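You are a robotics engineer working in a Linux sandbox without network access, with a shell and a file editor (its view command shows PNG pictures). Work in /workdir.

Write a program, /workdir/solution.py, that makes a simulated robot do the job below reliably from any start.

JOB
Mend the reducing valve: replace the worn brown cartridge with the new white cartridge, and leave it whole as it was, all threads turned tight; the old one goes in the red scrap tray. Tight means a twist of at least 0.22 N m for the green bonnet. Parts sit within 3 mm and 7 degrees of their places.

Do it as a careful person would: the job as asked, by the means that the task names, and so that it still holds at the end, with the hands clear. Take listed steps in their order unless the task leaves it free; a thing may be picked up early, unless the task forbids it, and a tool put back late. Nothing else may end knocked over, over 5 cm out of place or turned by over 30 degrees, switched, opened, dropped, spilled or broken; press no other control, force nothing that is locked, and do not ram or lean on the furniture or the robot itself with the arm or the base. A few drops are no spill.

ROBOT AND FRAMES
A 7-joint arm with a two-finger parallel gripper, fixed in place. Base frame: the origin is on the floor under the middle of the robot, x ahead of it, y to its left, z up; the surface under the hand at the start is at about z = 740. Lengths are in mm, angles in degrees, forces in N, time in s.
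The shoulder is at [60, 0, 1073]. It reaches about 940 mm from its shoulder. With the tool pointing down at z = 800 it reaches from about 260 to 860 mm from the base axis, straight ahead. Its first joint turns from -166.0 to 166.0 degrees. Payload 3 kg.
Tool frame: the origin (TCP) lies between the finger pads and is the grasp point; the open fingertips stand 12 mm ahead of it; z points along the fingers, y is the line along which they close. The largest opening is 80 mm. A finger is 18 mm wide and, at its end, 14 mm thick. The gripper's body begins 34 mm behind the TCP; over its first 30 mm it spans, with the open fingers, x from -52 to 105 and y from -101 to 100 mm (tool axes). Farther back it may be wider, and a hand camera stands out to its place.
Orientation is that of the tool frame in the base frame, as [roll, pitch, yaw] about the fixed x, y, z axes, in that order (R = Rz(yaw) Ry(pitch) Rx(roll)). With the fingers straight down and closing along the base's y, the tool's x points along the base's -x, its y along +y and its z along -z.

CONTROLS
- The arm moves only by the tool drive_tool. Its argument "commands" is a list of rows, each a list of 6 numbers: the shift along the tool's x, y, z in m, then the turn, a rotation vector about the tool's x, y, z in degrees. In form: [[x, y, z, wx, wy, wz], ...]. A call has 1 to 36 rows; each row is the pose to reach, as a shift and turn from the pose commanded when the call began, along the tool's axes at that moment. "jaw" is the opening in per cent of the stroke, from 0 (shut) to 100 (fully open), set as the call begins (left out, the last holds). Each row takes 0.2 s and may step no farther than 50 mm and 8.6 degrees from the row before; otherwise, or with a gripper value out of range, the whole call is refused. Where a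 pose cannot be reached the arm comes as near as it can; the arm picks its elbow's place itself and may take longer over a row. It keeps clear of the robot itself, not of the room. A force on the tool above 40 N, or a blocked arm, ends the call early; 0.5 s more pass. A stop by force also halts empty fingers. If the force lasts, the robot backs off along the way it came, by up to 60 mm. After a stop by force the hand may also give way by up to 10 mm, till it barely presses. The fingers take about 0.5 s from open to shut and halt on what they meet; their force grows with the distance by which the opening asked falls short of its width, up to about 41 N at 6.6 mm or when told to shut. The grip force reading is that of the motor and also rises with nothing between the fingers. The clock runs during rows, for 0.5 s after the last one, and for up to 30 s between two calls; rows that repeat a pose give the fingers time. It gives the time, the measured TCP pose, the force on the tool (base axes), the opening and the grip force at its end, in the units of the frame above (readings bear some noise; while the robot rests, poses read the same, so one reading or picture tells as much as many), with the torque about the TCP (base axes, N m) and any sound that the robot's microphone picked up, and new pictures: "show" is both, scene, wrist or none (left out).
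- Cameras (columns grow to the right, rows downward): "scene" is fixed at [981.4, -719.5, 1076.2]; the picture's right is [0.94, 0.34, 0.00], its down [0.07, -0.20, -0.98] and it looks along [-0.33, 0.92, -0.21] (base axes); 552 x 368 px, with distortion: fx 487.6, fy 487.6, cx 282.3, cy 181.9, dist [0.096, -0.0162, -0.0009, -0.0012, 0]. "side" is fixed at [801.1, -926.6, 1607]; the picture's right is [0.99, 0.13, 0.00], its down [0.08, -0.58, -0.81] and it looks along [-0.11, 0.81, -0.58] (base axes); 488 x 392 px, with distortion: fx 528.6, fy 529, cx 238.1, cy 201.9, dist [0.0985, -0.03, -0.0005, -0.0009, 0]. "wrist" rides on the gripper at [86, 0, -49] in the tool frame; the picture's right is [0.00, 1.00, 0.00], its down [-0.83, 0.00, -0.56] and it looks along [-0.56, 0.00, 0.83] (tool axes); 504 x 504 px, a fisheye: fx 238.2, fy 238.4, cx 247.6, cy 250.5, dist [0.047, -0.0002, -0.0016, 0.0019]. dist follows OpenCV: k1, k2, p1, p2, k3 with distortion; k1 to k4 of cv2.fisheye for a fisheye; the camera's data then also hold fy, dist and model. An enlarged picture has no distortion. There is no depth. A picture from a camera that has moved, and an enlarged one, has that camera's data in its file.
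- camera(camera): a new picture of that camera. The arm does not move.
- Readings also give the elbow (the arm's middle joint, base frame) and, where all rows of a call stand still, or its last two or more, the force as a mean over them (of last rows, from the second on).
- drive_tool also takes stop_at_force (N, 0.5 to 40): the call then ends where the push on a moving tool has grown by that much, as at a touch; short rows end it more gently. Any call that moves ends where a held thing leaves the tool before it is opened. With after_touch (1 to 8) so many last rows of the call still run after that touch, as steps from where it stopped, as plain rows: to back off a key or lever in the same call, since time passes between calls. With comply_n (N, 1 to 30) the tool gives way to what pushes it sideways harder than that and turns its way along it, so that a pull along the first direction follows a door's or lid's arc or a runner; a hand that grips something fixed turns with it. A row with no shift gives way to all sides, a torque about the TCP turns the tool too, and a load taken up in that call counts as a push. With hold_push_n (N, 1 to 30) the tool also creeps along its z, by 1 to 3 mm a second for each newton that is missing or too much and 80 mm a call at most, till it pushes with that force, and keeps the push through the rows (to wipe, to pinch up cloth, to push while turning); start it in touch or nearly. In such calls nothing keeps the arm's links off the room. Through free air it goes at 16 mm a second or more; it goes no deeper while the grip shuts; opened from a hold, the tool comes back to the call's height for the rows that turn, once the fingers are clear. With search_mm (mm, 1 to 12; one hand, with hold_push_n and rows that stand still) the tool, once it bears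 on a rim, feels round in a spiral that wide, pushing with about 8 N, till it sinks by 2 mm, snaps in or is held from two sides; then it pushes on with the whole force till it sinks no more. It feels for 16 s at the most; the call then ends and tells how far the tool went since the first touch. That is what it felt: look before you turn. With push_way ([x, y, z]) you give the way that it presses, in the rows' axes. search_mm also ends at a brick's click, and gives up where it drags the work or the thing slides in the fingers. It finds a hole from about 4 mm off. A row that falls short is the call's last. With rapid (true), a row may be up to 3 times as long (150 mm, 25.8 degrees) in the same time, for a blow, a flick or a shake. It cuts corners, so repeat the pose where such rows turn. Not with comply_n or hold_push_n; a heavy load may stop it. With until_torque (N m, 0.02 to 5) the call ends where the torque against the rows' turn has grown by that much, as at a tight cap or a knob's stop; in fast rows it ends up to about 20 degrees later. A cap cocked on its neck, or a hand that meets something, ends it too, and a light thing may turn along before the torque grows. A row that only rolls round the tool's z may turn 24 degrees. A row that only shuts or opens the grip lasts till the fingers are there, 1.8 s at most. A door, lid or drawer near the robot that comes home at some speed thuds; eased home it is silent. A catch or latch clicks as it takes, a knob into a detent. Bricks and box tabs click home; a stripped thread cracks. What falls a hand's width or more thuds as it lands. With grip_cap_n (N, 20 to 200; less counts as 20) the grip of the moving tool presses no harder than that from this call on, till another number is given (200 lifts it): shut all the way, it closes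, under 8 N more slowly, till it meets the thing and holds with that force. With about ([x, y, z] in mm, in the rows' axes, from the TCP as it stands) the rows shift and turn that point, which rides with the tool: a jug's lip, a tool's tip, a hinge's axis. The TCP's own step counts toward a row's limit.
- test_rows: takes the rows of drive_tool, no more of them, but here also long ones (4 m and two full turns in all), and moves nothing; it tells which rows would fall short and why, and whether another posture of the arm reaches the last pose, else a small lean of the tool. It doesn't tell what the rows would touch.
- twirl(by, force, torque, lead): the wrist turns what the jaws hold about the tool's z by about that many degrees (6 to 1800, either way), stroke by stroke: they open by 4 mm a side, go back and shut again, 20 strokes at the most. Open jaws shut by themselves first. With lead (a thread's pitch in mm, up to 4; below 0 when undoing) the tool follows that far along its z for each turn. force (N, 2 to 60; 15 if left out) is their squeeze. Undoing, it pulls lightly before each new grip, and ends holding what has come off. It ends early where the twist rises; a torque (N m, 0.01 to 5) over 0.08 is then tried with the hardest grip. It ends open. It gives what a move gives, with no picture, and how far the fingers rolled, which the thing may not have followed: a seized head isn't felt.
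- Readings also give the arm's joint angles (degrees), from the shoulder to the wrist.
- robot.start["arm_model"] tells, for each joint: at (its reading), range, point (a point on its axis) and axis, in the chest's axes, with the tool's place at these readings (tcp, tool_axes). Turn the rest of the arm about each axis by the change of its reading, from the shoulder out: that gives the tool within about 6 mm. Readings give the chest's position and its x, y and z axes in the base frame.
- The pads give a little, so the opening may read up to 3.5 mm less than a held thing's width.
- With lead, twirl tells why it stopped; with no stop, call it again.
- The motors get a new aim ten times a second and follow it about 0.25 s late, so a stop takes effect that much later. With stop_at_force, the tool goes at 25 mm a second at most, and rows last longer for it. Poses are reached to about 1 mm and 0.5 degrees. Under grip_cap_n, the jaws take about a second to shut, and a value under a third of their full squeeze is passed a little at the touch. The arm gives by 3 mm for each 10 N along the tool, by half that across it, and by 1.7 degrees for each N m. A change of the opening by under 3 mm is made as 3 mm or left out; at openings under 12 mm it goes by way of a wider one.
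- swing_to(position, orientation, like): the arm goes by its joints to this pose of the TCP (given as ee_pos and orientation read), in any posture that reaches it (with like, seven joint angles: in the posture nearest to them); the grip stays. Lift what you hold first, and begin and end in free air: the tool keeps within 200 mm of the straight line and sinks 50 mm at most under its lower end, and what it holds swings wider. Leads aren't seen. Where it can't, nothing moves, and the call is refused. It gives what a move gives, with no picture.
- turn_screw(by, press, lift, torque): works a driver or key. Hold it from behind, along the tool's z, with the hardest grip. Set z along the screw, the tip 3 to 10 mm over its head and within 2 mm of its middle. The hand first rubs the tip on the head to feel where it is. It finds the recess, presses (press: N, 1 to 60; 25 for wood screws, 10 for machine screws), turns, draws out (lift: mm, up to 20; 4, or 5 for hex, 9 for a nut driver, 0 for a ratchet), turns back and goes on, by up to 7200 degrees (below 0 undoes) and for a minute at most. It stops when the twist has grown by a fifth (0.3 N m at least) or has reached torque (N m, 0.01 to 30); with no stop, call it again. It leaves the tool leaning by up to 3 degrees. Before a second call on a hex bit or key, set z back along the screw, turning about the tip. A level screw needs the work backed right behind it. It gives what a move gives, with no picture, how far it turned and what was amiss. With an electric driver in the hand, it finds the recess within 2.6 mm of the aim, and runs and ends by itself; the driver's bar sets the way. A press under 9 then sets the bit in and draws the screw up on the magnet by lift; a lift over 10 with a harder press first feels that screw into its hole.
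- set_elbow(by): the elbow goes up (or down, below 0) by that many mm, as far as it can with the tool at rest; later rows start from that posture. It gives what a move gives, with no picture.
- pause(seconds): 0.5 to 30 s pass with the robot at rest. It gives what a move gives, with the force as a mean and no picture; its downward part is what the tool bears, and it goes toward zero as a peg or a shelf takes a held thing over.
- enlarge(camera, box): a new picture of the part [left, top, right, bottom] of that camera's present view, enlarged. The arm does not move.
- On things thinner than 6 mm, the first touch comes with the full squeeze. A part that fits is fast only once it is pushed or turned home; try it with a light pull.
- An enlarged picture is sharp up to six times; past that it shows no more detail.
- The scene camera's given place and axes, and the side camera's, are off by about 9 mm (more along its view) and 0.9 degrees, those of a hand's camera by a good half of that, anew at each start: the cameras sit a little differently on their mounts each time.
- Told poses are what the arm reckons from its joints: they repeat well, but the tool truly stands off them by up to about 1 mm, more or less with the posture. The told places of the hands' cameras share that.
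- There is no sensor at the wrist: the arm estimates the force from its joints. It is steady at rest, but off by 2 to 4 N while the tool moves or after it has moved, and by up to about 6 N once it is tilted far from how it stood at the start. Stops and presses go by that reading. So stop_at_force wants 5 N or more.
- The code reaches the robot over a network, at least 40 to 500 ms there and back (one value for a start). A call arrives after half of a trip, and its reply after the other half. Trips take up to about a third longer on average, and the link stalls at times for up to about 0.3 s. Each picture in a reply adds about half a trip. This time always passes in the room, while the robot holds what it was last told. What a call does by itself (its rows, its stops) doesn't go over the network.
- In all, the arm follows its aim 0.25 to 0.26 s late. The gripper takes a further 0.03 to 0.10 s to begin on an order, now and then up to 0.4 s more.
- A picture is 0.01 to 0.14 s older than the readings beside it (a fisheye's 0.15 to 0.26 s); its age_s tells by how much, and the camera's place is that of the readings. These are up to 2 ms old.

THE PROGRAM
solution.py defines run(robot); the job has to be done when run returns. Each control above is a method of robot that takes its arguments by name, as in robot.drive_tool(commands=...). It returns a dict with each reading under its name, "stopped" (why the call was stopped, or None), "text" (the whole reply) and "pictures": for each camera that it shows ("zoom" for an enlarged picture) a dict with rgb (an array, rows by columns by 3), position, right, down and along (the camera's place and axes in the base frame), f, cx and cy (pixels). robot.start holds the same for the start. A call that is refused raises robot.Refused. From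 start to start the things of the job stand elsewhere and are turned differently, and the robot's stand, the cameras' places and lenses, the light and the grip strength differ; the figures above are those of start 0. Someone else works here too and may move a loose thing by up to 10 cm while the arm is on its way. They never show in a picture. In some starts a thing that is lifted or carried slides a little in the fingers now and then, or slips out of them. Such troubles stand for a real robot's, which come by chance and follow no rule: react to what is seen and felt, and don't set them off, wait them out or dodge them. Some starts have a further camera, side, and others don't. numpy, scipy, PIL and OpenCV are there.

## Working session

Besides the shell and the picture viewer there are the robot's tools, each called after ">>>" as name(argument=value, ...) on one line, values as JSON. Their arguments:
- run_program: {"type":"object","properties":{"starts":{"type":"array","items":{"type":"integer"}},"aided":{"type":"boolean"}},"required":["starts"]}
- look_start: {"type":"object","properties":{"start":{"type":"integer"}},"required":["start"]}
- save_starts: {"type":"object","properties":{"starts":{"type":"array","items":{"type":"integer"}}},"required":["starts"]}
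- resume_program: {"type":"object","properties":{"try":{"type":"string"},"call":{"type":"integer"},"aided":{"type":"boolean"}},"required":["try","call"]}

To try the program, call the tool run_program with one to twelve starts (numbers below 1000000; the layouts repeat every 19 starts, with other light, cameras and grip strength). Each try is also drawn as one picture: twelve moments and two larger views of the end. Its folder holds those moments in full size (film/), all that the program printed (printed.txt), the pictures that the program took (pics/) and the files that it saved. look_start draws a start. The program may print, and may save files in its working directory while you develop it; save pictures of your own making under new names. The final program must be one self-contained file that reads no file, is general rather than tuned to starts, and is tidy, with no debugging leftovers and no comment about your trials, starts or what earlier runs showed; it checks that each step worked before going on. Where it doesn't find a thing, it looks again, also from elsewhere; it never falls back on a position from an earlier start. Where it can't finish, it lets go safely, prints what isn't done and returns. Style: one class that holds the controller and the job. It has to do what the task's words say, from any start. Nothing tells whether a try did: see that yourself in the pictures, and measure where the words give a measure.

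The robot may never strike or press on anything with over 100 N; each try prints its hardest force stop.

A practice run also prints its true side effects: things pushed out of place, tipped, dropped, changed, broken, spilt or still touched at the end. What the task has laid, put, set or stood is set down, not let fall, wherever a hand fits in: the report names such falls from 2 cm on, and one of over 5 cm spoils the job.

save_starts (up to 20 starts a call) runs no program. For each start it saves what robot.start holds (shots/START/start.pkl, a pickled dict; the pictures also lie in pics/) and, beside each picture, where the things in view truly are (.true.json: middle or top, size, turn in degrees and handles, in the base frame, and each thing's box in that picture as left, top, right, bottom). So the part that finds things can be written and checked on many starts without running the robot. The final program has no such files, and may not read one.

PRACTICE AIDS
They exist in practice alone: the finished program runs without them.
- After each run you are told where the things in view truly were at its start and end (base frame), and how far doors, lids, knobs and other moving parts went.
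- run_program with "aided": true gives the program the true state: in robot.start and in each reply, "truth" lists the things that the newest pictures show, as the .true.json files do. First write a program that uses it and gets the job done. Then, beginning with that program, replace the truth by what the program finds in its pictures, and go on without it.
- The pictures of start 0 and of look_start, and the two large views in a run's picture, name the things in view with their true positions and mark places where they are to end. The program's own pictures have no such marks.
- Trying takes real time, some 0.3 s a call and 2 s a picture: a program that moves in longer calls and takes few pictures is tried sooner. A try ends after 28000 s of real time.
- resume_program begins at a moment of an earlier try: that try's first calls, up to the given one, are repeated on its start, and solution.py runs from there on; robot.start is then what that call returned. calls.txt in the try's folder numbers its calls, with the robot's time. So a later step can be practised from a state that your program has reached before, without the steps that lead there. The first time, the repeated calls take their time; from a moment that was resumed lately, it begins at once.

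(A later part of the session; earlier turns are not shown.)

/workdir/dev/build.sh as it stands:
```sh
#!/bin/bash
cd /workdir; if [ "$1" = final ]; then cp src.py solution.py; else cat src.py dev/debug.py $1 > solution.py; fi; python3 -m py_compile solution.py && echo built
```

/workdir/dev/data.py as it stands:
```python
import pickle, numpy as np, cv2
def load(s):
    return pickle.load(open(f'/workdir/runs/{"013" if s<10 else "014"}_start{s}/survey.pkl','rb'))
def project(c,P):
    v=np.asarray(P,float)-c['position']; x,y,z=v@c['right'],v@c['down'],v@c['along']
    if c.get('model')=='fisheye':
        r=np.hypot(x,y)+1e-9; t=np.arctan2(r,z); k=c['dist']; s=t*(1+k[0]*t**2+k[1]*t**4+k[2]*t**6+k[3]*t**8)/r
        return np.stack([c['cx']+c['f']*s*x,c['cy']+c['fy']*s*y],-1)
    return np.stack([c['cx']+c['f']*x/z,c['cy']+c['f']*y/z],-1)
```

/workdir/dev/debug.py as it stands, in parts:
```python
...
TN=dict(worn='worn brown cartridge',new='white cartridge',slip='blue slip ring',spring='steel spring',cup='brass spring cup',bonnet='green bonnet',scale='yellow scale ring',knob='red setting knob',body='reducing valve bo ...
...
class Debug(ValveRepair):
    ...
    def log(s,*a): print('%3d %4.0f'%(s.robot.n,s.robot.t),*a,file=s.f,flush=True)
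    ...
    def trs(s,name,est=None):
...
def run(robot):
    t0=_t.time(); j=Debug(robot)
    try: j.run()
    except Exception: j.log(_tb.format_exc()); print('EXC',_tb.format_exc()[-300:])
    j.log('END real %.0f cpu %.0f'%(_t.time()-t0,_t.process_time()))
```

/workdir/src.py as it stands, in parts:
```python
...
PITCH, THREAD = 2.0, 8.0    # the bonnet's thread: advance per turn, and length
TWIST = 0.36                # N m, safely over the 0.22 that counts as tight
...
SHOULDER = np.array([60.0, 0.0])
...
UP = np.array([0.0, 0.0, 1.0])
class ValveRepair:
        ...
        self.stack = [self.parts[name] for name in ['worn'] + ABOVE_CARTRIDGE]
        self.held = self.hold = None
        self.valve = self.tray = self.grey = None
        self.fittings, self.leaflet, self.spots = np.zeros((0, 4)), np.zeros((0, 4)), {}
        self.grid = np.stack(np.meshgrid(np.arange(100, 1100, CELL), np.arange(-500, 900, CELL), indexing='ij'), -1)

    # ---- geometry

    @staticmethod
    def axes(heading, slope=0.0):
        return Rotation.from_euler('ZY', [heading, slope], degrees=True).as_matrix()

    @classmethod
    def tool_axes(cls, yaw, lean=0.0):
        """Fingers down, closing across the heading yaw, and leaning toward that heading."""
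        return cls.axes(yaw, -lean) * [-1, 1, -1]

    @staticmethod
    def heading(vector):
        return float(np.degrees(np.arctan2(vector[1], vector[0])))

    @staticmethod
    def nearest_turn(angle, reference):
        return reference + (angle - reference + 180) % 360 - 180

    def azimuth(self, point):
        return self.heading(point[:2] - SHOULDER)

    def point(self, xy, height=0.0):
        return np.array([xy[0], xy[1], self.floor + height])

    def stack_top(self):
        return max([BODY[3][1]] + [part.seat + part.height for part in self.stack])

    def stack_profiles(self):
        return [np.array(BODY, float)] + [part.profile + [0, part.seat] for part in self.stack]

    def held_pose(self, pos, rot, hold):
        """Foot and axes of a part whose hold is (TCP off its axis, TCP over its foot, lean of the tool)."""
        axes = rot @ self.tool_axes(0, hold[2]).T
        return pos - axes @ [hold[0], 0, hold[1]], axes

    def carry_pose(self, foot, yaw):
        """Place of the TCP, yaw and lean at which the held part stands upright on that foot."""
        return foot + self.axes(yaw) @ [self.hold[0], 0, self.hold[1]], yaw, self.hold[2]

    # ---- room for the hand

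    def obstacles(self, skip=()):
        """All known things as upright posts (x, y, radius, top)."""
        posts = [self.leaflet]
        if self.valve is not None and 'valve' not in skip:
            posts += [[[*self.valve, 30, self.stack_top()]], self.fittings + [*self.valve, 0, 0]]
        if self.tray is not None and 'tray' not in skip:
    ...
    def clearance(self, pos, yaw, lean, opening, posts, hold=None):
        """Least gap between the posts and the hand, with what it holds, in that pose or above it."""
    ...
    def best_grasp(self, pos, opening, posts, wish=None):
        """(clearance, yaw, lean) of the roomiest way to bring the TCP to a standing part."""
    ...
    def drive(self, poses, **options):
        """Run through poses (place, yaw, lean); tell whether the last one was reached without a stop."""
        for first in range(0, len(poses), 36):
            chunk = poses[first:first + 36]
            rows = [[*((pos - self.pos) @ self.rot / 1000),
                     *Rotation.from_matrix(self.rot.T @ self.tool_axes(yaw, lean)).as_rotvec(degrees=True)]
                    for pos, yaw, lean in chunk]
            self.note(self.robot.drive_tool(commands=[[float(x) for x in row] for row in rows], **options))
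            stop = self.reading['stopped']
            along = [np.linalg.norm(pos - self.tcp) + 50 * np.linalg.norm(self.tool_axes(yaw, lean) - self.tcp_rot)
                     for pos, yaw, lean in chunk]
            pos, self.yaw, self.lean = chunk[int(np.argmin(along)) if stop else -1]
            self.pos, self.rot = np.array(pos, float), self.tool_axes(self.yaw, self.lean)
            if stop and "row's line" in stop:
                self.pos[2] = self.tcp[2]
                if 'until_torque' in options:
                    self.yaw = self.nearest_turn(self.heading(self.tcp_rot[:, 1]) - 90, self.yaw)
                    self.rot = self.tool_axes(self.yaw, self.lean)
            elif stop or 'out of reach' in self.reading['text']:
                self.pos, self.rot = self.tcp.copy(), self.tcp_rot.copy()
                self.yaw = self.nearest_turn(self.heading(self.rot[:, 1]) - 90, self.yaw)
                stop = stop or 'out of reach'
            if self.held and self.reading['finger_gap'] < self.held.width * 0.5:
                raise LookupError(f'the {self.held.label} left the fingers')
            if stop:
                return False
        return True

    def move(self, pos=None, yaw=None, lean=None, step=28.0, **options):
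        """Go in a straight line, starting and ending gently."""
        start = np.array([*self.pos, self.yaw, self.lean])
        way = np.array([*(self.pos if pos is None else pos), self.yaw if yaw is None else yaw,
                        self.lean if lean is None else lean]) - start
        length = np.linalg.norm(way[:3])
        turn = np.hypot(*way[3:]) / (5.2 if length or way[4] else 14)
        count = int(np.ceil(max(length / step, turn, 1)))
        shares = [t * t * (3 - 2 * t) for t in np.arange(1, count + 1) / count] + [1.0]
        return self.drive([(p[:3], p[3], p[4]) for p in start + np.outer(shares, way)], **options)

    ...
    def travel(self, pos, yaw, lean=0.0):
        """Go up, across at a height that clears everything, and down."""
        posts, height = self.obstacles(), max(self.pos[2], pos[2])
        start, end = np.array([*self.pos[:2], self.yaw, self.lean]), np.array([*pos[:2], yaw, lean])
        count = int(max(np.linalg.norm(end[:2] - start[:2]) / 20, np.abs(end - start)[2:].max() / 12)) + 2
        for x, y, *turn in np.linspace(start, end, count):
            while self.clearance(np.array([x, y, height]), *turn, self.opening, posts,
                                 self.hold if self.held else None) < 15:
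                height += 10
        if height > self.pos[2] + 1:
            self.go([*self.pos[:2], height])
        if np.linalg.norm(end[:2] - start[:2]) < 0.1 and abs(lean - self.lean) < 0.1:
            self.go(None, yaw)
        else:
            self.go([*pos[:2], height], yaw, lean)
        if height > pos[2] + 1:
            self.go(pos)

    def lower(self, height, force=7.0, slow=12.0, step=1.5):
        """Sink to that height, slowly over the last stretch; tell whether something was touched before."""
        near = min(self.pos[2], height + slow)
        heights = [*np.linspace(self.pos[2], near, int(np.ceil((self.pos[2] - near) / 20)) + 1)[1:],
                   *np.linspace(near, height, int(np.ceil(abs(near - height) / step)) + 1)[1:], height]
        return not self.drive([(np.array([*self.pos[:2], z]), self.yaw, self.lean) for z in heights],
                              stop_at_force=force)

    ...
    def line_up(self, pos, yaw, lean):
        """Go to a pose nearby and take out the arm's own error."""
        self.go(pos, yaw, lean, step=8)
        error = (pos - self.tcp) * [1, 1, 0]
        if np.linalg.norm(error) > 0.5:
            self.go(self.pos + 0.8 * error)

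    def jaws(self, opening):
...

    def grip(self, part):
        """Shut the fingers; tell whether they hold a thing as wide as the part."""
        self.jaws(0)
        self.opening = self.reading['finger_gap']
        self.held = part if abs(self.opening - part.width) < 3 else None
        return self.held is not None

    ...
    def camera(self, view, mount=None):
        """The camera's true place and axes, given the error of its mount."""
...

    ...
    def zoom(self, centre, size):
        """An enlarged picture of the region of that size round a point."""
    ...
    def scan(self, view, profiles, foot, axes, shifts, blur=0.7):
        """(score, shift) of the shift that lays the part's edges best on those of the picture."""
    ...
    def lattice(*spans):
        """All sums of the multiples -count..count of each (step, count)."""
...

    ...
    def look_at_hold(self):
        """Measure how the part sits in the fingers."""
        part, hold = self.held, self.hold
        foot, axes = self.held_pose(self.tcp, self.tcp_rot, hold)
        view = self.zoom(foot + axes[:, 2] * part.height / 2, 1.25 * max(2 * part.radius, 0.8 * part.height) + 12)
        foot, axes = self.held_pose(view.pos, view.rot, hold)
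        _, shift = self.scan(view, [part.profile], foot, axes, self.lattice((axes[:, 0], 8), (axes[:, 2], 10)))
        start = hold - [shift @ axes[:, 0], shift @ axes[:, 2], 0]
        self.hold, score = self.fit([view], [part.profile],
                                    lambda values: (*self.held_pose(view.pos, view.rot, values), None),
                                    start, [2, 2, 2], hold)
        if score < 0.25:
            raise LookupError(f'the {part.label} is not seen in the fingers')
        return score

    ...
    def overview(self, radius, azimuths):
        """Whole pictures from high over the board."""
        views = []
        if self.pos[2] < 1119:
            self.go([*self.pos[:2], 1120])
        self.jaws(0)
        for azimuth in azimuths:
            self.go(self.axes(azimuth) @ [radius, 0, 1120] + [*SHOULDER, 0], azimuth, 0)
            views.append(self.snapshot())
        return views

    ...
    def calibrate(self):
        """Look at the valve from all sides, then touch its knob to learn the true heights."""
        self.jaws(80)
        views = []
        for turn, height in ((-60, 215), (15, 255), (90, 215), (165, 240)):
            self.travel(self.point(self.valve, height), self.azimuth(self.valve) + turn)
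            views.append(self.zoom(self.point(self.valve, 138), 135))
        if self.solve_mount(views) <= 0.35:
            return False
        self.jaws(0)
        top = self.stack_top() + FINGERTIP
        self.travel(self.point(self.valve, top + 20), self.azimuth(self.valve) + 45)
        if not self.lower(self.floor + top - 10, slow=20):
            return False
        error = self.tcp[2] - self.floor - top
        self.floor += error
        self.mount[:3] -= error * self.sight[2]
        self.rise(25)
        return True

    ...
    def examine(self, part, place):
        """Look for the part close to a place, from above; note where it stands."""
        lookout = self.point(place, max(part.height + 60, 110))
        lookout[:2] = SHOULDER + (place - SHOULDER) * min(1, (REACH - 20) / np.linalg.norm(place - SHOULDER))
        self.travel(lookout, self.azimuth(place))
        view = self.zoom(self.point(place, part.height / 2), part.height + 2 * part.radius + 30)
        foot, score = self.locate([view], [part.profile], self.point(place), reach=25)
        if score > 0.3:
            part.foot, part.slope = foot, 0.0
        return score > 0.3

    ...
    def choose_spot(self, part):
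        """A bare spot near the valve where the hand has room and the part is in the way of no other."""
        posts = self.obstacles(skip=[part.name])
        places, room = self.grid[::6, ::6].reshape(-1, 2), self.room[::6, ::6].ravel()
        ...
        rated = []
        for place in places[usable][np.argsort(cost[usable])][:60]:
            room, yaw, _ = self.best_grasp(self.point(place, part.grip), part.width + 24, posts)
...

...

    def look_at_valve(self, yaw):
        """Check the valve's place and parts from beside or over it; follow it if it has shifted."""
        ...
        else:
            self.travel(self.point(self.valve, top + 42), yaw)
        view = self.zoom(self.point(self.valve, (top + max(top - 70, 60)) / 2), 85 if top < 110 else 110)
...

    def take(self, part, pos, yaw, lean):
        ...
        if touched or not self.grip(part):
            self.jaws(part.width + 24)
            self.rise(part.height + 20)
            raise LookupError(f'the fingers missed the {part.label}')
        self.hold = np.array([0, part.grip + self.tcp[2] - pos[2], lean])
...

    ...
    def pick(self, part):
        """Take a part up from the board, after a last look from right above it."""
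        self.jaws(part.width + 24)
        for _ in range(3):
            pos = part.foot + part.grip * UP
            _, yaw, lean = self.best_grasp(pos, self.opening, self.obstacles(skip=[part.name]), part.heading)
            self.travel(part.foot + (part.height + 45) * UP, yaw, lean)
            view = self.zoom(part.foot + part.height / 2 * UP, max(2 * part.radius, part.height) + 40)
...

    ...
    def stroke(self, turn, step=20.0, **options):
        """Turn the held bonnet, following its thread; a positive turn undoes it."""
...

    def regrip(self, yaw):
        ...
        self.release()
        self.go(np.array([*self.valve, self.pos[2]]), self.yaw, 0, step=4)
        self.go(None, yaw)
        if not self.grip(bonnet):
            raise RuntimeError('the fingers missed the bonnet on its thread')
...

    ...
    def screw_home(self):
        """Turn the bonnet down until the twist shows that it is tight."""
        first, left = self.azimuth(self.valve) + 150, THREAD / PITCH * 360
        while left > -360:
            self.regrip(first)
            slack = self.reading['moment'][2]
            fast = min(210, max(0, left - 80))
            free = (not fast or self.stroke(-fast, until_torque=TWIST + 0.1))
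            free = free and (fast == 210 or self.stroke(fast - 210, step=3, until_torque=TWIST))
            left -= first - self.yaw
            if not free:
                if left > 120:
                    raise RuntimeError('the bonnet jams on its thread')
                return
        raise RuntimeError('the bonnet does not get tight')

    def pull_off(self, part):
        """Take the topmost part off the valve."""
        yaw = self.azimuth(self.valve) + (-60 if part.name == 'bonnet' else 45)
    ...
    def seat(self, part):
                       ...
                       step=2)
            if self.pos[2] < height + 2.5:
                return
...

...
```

View /workdir/pics/m.png

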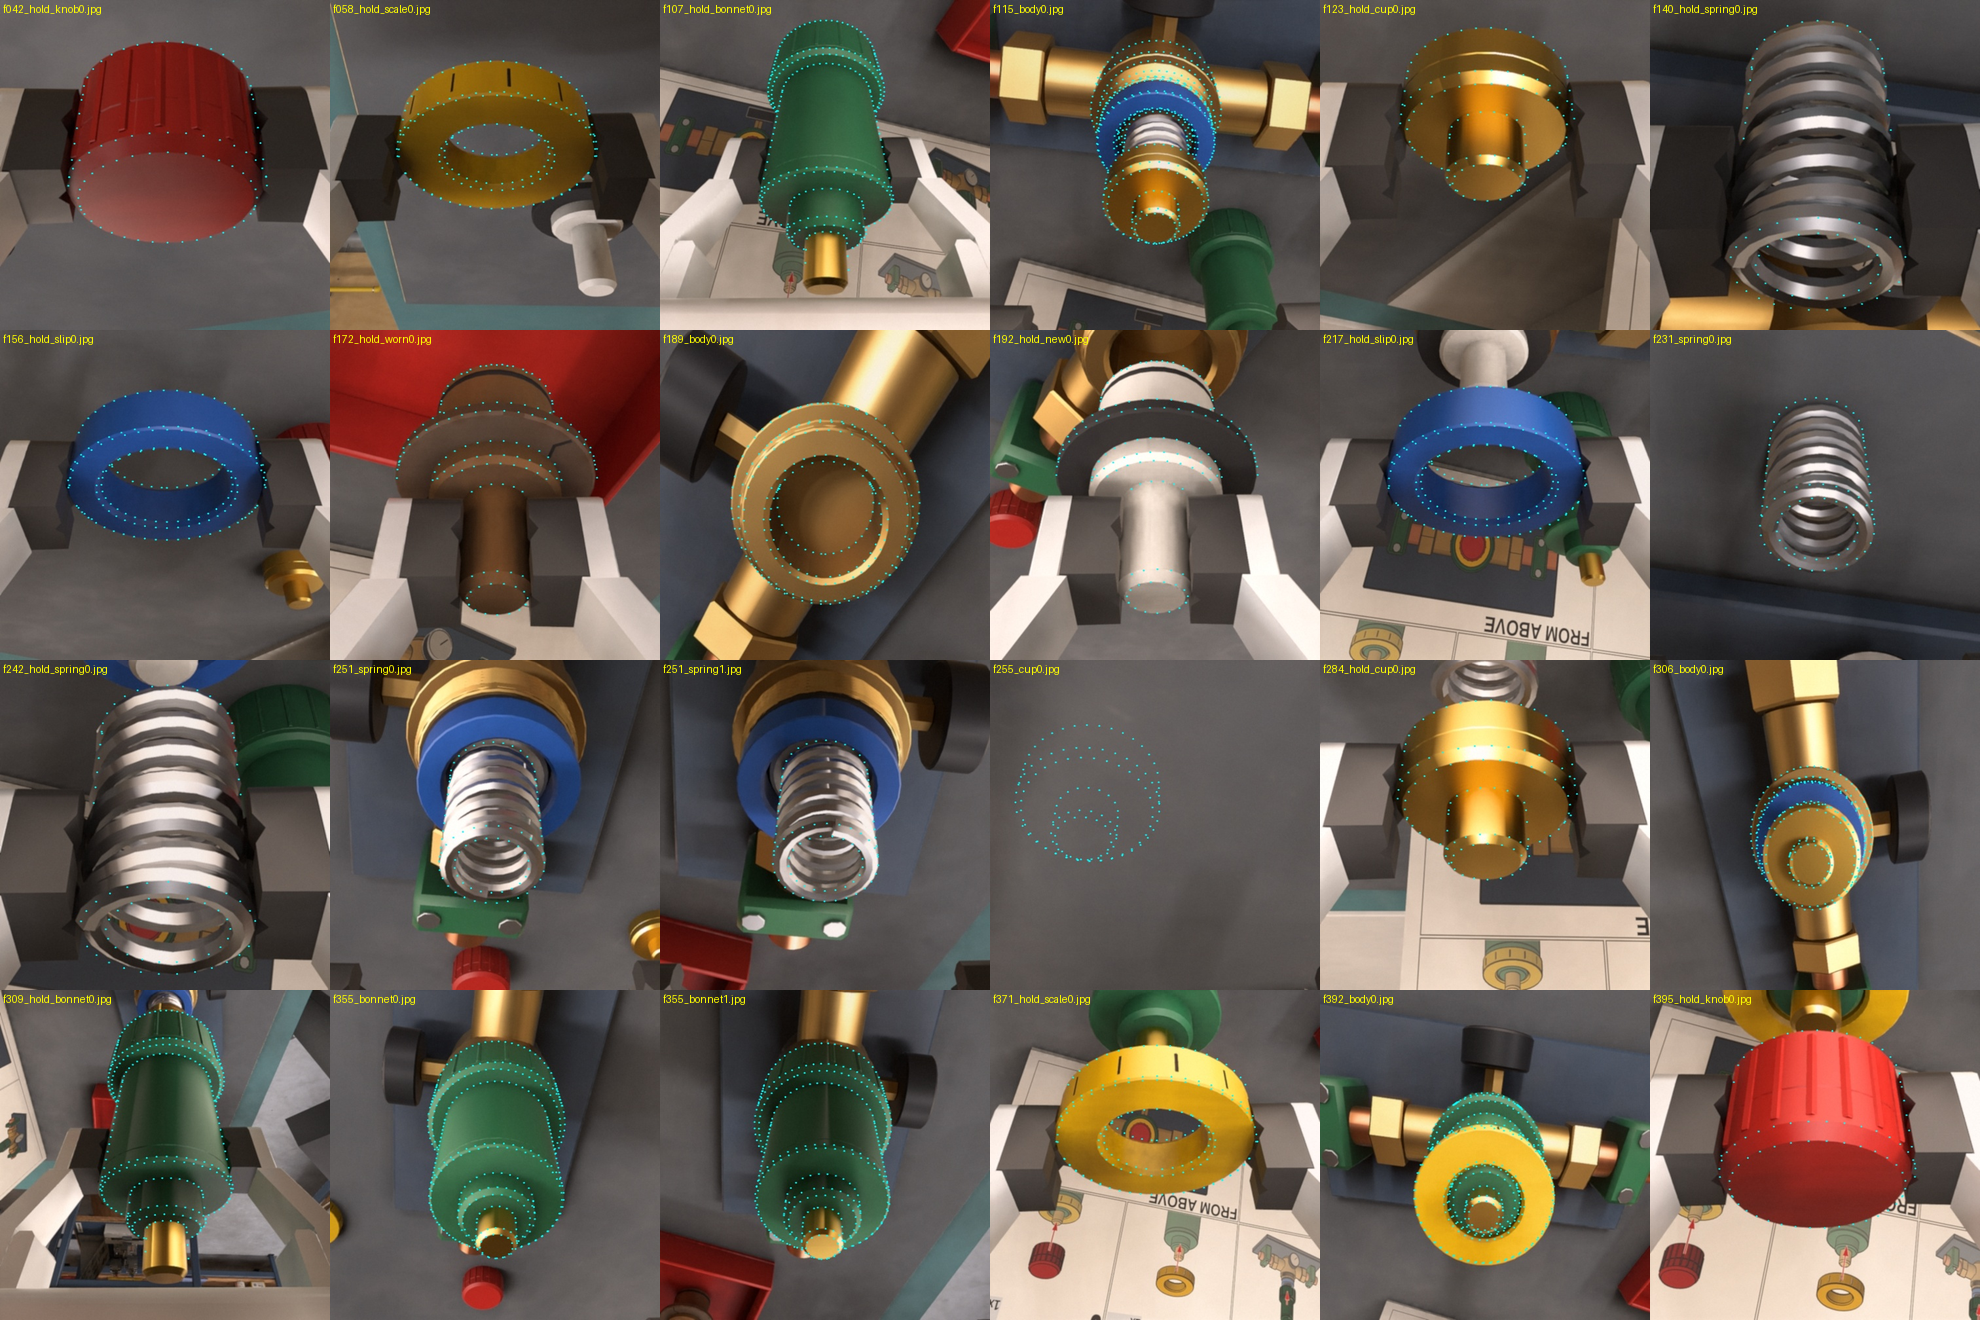

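```bash
cd /workdir
python3 - <<'E'
s=open('src.py').read()
s=s.replace("np.argsort(cost[usable])][:60]:","np.argsort(cost[usable])]:")
s=s.replace("""        _, shift = self.scan(view, [part.profile], foot, axes, self.lattice((axes[:, 0], 8), (axes[:, 2], 10)))
""","""        play = 0 if part.name == 'spring' else 1    # the coils look alike, so they only tell the height
        _, shift = self.scan(view, [part.profile], foot, axes, self.lattice((axes[:, 0], 8 * play), (axes[:, 2], 10)))
""").replace("start, [2, 2, 2], hold)","start, [2 * play + .001, 2, 2 * play + .001], hold)")
s=s.replace("""                    raise RuntimeError('the bonnet jams on its thread')
                return
""","""                    raise RuntimeError('the bonnet jams on its thread')
                for _ in range(12):
                    self.stroke(-1.5)
                    if self.reading['moment'][2] - slack > TWIST:
                        return
""").replace("            slack = self.reading['moment'][2]\n","").replace("""            free = (not fast or self.stroke(-fast, until_torque=TWIST + 0.1))
""","""            free = (not fast or self.stroke(-fast, until_torque=TWIST + 0.1))
            idle += [self.reading['moment'][2]] * free
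            slack = np.median(idle)
""").replace("first, left = self.azimuth(self.valve) + 150, THREAD / PITCH * 360","first, left, idle = self.azimuth(self.valve) + 150, THREAD / PITCH * 360, [0.0]").replace("step=3, until_torque=TWIST))","step=3, until_torque=TWIST - 0.06))")
s=s.replace("if self.pos[2] < height + 2.5:","if self.pos[2] < height + (6 if part.name == 'spring' else 2.5):")
a=s.index("    def move(self"); b=s.index("    def lower(self")
s=s[:a]+'''    @staticmethod
    def leg(start, end, step):
        """Poses (x, y, z, yaw, lean) along a straight line, starting and ending gently."""
        way = end - start
        length, turn = np.linalg.norm(way[:3]), np.hypot(*way[3:])
        count = int(np.ceil(max(length / step, turn / (8.2 if length > 1e-6 or way[4] else 23))))
        speeds = np.r_[0.35, 0.7, np.ones(count - 2), 0.7, 0.35] if count > 2 else np.ones(count)
        return list(start + np.outer(np.cumsum(speeds) / max(speeds.sum(), 1), way))

    def follow(self, corners, step=36.0, **options):
        """Go through poses (x, y, z, yaw, lean) in free air and come to rest."""
        poses = [np.array([*self.pos, self.yaw, self.lean])]
        for corner in corners:
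            poses += self.leg(poses[-1], np.array(corner, float), step)
        if not self.drive([(p[:3], p[3], p[4]) for p in poses[1:] + poses[-1:]], **options):
            raise RuntimeError('the arm was stopped on its way')

    def go(self, pos, yaw=None, lean=None, **options):
        self.follow([[*pos, self.yaw if yaw is None else yaw, self.lean if lean is None else lean]], **options)

    def travel(self, pos, yaw, lean=0.0, opening=None):
        """Go up, across at a height that clears everything, and down; the jaws may change meanwhile."""
        options = {} if opening is None else {'jaw': min(opening / 0.8, 100)}
        self.opening = self.opening if opening is None else opening
        posts, height = self.obstacles(), max(self.pos[2], pos[2])
        start, end = np.array([*self.pos[:2], self.yaw, self.lean]), np.array([*pos[:2], yaw, lean])
        count = int(max(np.linalg.norm(end[:2] - start[:2]) / 20, np.abs(end - start)[2:].max() / 12)) + 2
        for x, y, *turn in np.linspace(start, end, count):
            while self.clearance(np.array([x, y, height]), *turn, self.opening, posts,
                                 self.hold if self.held else None) < 15:
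                height += 10
        # A pure roll is quicker than a turn on the way, which gets only what the distance allows.
        on_the_way = 30 + np.linalg.norm(end[:2] - start[:2]) / 5
        middle = self.yaw + np.clip(yaw - self.yaw, -on_the_way, on_the_way)
        self.follow([[*self.pos[:2], height, self.yaw, self.lean], [*pos[:2], height, middle, lean],
                     [*pos[:2], height, yaw, lean], [*pos, yaw, lean]], **options)

'''+s[b:]
s=s.replace("""        for x, y, *turn in np.linspace(start, end, count):
            while self.clearance(np.array([x, y, height]), *turn, self.opening, posts,
                                 self.hold if self.held else None) < 15:
                height += 10
        # A pure roll is quicker than a turn on the way, which gets only what the distance allows.
        on_the_way = 30 + np.linalg.norm(end[:2] - start[:2]) / 5
        middle = self.yaw + np.clip(yaw - self.yaw, -on_the_way, on_the_way)
        self.follow([[*self.pos[:2], height, self.yaw, self.lean], [*pos[:2], height, middle, lean],
                     [*pos[:2], height, yaw, lean], [*pos, yaw, lean]], **options)
""","""        for x, y, *turn in [*np.linspace(start, middle, count), *np.linspace(middle, end, 8)]:
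            while self.clearance(np.array([x, y, height]), *turn, self.opening, posts,
                                 self.hold if self.held else None) < 15:
                height += 10
        self.follow([np.insert(corner, 2, height) for corner in (start, middle, end)] + [[*pos, yaw, lean]], **options)
""").replace("""        count = int(max(np.linalg.norm(end[:2] - start[:2]) / 20, np.abs(end - start)[2:].max() / 12)) + 2
""","""        distance = np.linalg.norm(end[:2] - start[:2])
        count, middle = int(distance / 20) + 4, end.copy()
        middle[2] = np.clip(yaw, self.yaw - 8 - distance / 4, self.yaw + 8 + distance / 4)  # the rest is a quick roll
""")
s=s.replace("self.go(None, yaw)\n        if not self.grip(bonnet)","self.go(self.pos, yaw)\n        if not self.grip(bonnet)")
s=s.replace("""        self.go(np.array([*self.valve, self.pos[2]]), self.yaw, 0, step=4)
        self.go(self.pos, yaw)
""","""        self.follow([[*self.valve, self.pos[2], turn, 0] for turn in (self.yaw, yaw)])
""")
s=s.replace("""            self.go([*self.pos[:2], 1120])
        self.jaws(0)
        for azimuth in azimuths:
            self.go(self.axes(azimuth) @ [radius, 0, 1120] + [*SHOULDER, 0], azimuth, 0)
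""","""            self.go([*self.pos[:2], 1120])
        for azimuth in azimuths:
            self.travel(self.axes(azimuth) @ [radius, 0, 1120] + [*SHOULDER, 0], azimuth, opening=0)
""")
s=s.replace("        self.jaws(80)\n        views = []","        views = []").replace("self.azimuth(self.valve) + turn)\n            views.append(self.zoom(self.point(self.valve, 138)","self.azimuth(self.valve) + turn, opening=80)\n            views.append(self.zoom(self.point(self.valve, 138)")
s=s.replace("        self.jaws(0)\n        top = self","        top = self").replace("self.azimuth(self.valve) + 45)\n        if not self.lower","self.azimuth(self.valve) + 45, opening=0)\n        if not self.lower")
s=s.replace("self.travel(lookout, self.azimuth(place))","self.travel(lookout, self.azimuth(place), opening=80)").replace("            self.jaws(80)\n            if any(","            if any(")
s=s.replace("    def look_at_valve(self, yaw):","    def look_at_valve(self, yaw, opening=None):").replace("self.travel(self.point(self.valve, top + 42), yaw)","self.travel(self.point(self.valve, top + 42), yaw, opening=opening)")
s=s.replace("        self.jaws(part.width + 24)\n        self.look_at_valve(yaw)\n","        self.look_at_valve(yaw, part.width + 24)\n")
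s=s.replace('''right above it."""
        self.jaws(part.width + 24)
''','''right above it."""
''').replace("self.best_grasp(pos, self.opening, self.obstacles(skip=[part.name]), part.heading)\n            self.travel(part.foot + (part.height + 45) * UP, yaw, lean)","self.best_grasp(pos, part.width + 24, self.obstacles(skip=[part.name]), part.heading)\n            self.travel(part.foot + (part.height + 45) * UP, yaw, lean, part.width + 24)")
s=s.replace("        self.go(pos, yaw, lean, step=8)\n        error","        self.go(pos, yaw, lean, step=12)\n        error")
open('src.py','w').write(s)
d=open('dev/debug.py').read()
d=d.replace("""print('EXC',_tb.format_exc()[-300:])
""","""print('EXC',_tb.format_exc()[-120:]); j.robot.pause(seconds=2); j.robot.camera(camera='wrist'); j.robot.camera(camera='scene'); [j.log(n,j.trs(n)) for n in TN]
""")
open('dev/debug.py','w').write(d)
E
dev/build.sh; cd dev; python3 off.py | grep -v '^[0-9]' | grep -v 'new grasp'
```

```text
built
   tight slip 17.5
   there is no room to set the slip ring down
   there is no room to set the slip ring down
   tight slip 17.5
```

>>> run_program(starts=[0,1,2,4,5,6], aided=true)

```text
start 0: the program ran to its end; ended at 626 s after 354 calls; force stops 0; side effects: rv scale is still touched; picture: runs/018_start0/film.png
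truly, at the start (base frame, mm): reducing valve body middle [762.0, 157.0, 788.0], turned -39.0 degrees; white cartridge middle [910.0, -138.0, 775.0], turned -7.0 degrees; yellow scale ring middle [762.0, 157.0, 898.0], turned -39.0 degrees; green bonnet middle [762.0, 157.0, 864.0], turned -39.0 degrees; red setting knob middle [762.0, 157.0, 913.0], turned -39.0 degrees; red scrap tray top [547.0, 301.0, 753.0], turned -45.0 degrees; red scrap tray middle [547.0, 301.0, 764.0], turned -45.0 degrees
truly, at the end (base frame, mm): reducing valve body middle [763.0, 159.0, 788.0], turned -41.0 degrees; white cartridge middle [764.0, 159.0, 829.0], turned -10.0 degrees; yellow scale ring middle [764.0, 159.0, 936.0], turned -39.0 degrees; green bonnet middle [763.0, 159.0, 864.0], turned -30.0 degrees; red setting knob middle [700.0, 24.0, 759.0], turned -19.0 degrees; worn brown cartridge middle [547.0, 301.0, 779.0], turned -39.0 degrees; red scrap tray top [548.0, 301.0, 753.0], turned -45.0 degrees; grey kitting board middle [806.0, 178.0, 744.0], turned -45.0 degrees; leaflet middle [776.0, 432.0, 882.0], turned -45.0 degrees; red scrap tray middle [548.0, 301.0, 764.0], turned -45.0 degrees
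EXC se RuntimeError(f'the {part.label} does not go onto the valve')
RuntimeError: the scale ring does not go onto the valve

start 1: the program ran to its end; ended at 597 s after 317 calls; force stops 0; side effects: none; picture: runs/018_start1/film.png
truly, at the start (base frame, mm): reducing valve body middle [755.0, 218.0, 788.0], turned -78.0 degrees; white cartridge middle [812.0, 2.0, 775.0], turned -155.0 degrees; yellow scale ring middle [755.0, 218.0, 898.0], turned -78.0 degrees; green bonnet middle [755.0, 218.0, 864.0], turned -78.0 degrees; red setting knob middle [755.0, 218.0, 913.0], turned -78.0 degrees; red scrap tray top [553.0, 427.0, 753.0], turned -45.0 degrees
truly, at the end (base frame, mm): reducing valve body middle [754.0, 218.0, 788.0], turned -78.0 degrees; white cartridge middle [755.0, 218.0, 829.0], turned -154.0 degrees; yellow scale ring middle [754.0, 218.0, 898.0], turned -75.0 degrees; green bonnet middle [754.0, 218.0, 864.0], turned -66.0 degrees; red setting knob middle [754.0, 218.0, 913.0], turned -78.0 degrees; worn brown cartridge middle [554.0, 427.0, 779.0], turned -74.0 degrees; red scrap tray top [553.0, 427.0, 753.0], turned -45.0 degrees; grey kitting board middle [811.0, 302.0, 744.0], turned -45.0 degrees; leaflet middle [782.0, 556.0, 882.0], turned -45.0 degrees; red scrap tray middle [553.0, 427.0, 764.0], turned -45.0 degrees

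start 2: the program ran to its end; ended at 316 s after 150 calls; force stops 0; side effects: none; picture: runs/018_start2/film.png
truly, at the start (base frame, mm): reducing valve body middle [657.0, 166.0, 788.0], turned -63.0 degrees; white cartridge middle [900.0, -25.0, 775.0], turned -78.0 degrees; yellow scale ring middle [657.0, 166.0, 898.0], turned -63.0 degrees; green bonnet middle [657.0, 166.0, 864.0], turned -63.0 degrees; red setting knob middle [657.0, 166.0, 913.0], turned -63.0 degrees; red scrap tray top [505.0, 376.0, 753.0], turned -47.0 degrees
truly, at the end (base frame, mm): reducing valve body middle [657.0, 166.0, 788.0], turned -63.0 degrees; white cartridge middle [900.0, -25.0, 775.0], turned -75.0 degrees; blue slip ring middle [805.0, -81.0, 754.0], turned -129.0 degrees; steel spring middle [549.0, 144.0, 767.0], turned -106.0 degrees; brass spring cup middle [806.0, 39.0, 759.0], turned 59.0 degrees; yellow scale ring middle [489.0, 218.0, 753.0], turned -67.0 degrees; green bonnet middle [775.0, 219.0, 798.0], turned -134.0 degrees; red setting knob middle [760.0, -5.0, 759.0], turned -139.0 degrees; worn brown cartridge middle [507.0, 377.0, 779.0], turned -63.0 degrees; red scrap tray top [505.0, 376.0, 753.0], turned -47.0 degrees
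EXC  drive
    raise LookupError(f'the {self.held.label} left the fingers')
LookupError: the new cartridge left the fingers

start 4: the program ran to its end; ended at 596 s after 301 calls; force stops 0; side effects: none; picture: runs/018_start4/film.png
truly, at the start (base frame, mm): reducing valve body middle [526.0, 252.0, 788.0], turned -57.0 degrees; white cartridge middle [733.0, 40.0, 775.0], turned 176.0 degrees; yellow scale ring middle [526.0, 252.0, 898.0], turned -57.0 degrees; green bonnet middle [526.0, 252.0, 864.0], turned -57.0 degrees; red setting knob middle [526.0, 252.0, 913.0], turned -57.0 degrees; red scrap tray top [390.0, 468.0, 753.0], turned -46.0 degrees; red scrap tray middle [390.0, 468.0, 764.0], turned -46.0 degrees
truly, at the end (base frame, mm): reducing valve body middle [526.0, 252.0, 788.0], turned -57.0 degrees; white cartridge middle [527.0, 252.0, 829.0], turned 175.0 degrees; yellow scale ring middle [526.0, 252.0, 898.0], turned -58.0 degrees; green bonnet middle [526.0, 252.0, 864.0], turned -51.0 degrees; red setting knob middle [627.0, 294.0, 759.0], turned 80.0 degrees; worn brown cartridge middle [391.0, 470.0, 779.0], turned -57.0 degrees; red scrap tray top [390.0, 468.0, 753.0], turned -46.0 degrees; grey kitting board middle [646.0, 340.0, 744.0], turned -46.0 degrees; leaflet middle [621.0, 594.0, 882.0], turned -46.0 degrees; red scrap tray middle [390.0, 468.0, 764.0], turned -46.0 degrees
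EXC n drive
    raise LookupError(f'the {self.held.label} left the fingers')
LookupError: the setting knob left the fingers

start 5: the program ran to its end; ended at 245 s after 109 calls; force stops 0; side effects: none; picture: runs/018_start5/film.png
truly, at the start (base frame, mm): reducing valve body middle [734.0, 242.0, 788.0], turned -52.0 degrees; white cartridge middle [915.0, 83.0, 775.0], turned -20.0 degrees; yellow scale ring middle [734.0, 242.0, 898.0], turned -52.0 degrees; green bonnet middle [734.0, 242.0, 864.0], turned -52.0 degrees; red setting knob middle [734.0, 242.0, 913.0], turned -52.0 degrees; red scrap tray top [585.0, 426.0, 753.0], turned -46.0 degrees; red scrap tray middle [585.0, 426.0, 764.0], turned -46.0 degrees
truly, at the end (base frame, mm): reducing valve body middle [734.0, 242.0, 788.0], turned -52.0 degrees; white cartridge middle [915.0, 82.0, 775.0], turned -20.0 degrees; blue slip ring middle [734.0, 241.0, 835.0], turned -52.0 degrees; steel spring middle [734.0, 241.0, 853.0], turned -48.0 degrees; brass spring cup middle [730.0, 70.0, 759.0], turned -81.0 degrees; yellow scale ring middle [549.0, 279.0, 753.0], turned -57.0 degrees; green bonnet middle [430.0, 415.0, 798.0], turned -116.0 degrees; red setting knob middle [805.0, 55.0, 759.0], turned -157.0 degrees; worn brown cartridge middle [734.0, 242.0, 829.0], turned -52.0 degrees; red scrap tray top [585.0, 426.0, 753.0], turned -46.0 degrees; grey kitting board middle [840.0, 295.0, 744.0], turned -46.0 degrees; red scrap tray middle [585.0, 426.0, 764.0], turned -46.0 degrees; leaflet middle [817.0, 549.0, 882.0], turned -46.0 degrees
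EXC 193, in drive
    raise LookupError(f'the {self.held.label} left the fingers')
LookupError: the spring left the fingers

start 6: the program ran to its end; ended at 96 s after 45 calls; force stops 0; side effects: none; picture: runs/018_start6/film.png
truly, at the start (base frame, mm): reducing valve body middle [644.0, 431.0, 788.0], turned -31.0 degrees; white cartridge middle [742.0, 253.0, 775.0], turned 8.0 degrees; yellow scale ring middle [644.0, 431.0, 898.0], turned -31.0 degrees; green bonnet middle [644.0, 431.0, 864.0], turned -31.0 degrees; red setting knob middle [644.0, 431.0, 913.0], turned -31.0 degrees; red scrap tray top [447.0, 537.0, 753.0], turned -42.0 degrees; red scrap tray middle [447.0, 537.0, 764.0], turned -42.0 degrees
truly, at the end (base frame, mm): reducing valve body middle [644.0, 431.0, 788.0], turned -31.0 degrees; white cartridge middle [742.0, 253.0, 775.0], turned 8.0 degrees; yellow scale ring middle [475.0, 369.0, 753.0], turned -34.0 degrees; green bonnet middle [644.0, 431.0, 864.0], turned -31.0 degrees; red setting knob middle [566.0, 309.0, 759.0], turned -66.0 degrees; red scrap tray top [447.0, 537.0, 753.0], turned -42.0 degrees; red scrap tray middle [447.0, 537.0, 764.0], turned -42.0 degrees; grey kitting board middle [710.0, 425.0, 744.0], turned -42.0 degrees; leaflet middle [670.0, 677.0, 882.0], turned -42.0 degrees
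EXC  in drive
    raise LookupError(f'the {self.held.label} left the fingers')
LookupError: the scale ring left the fingers
```

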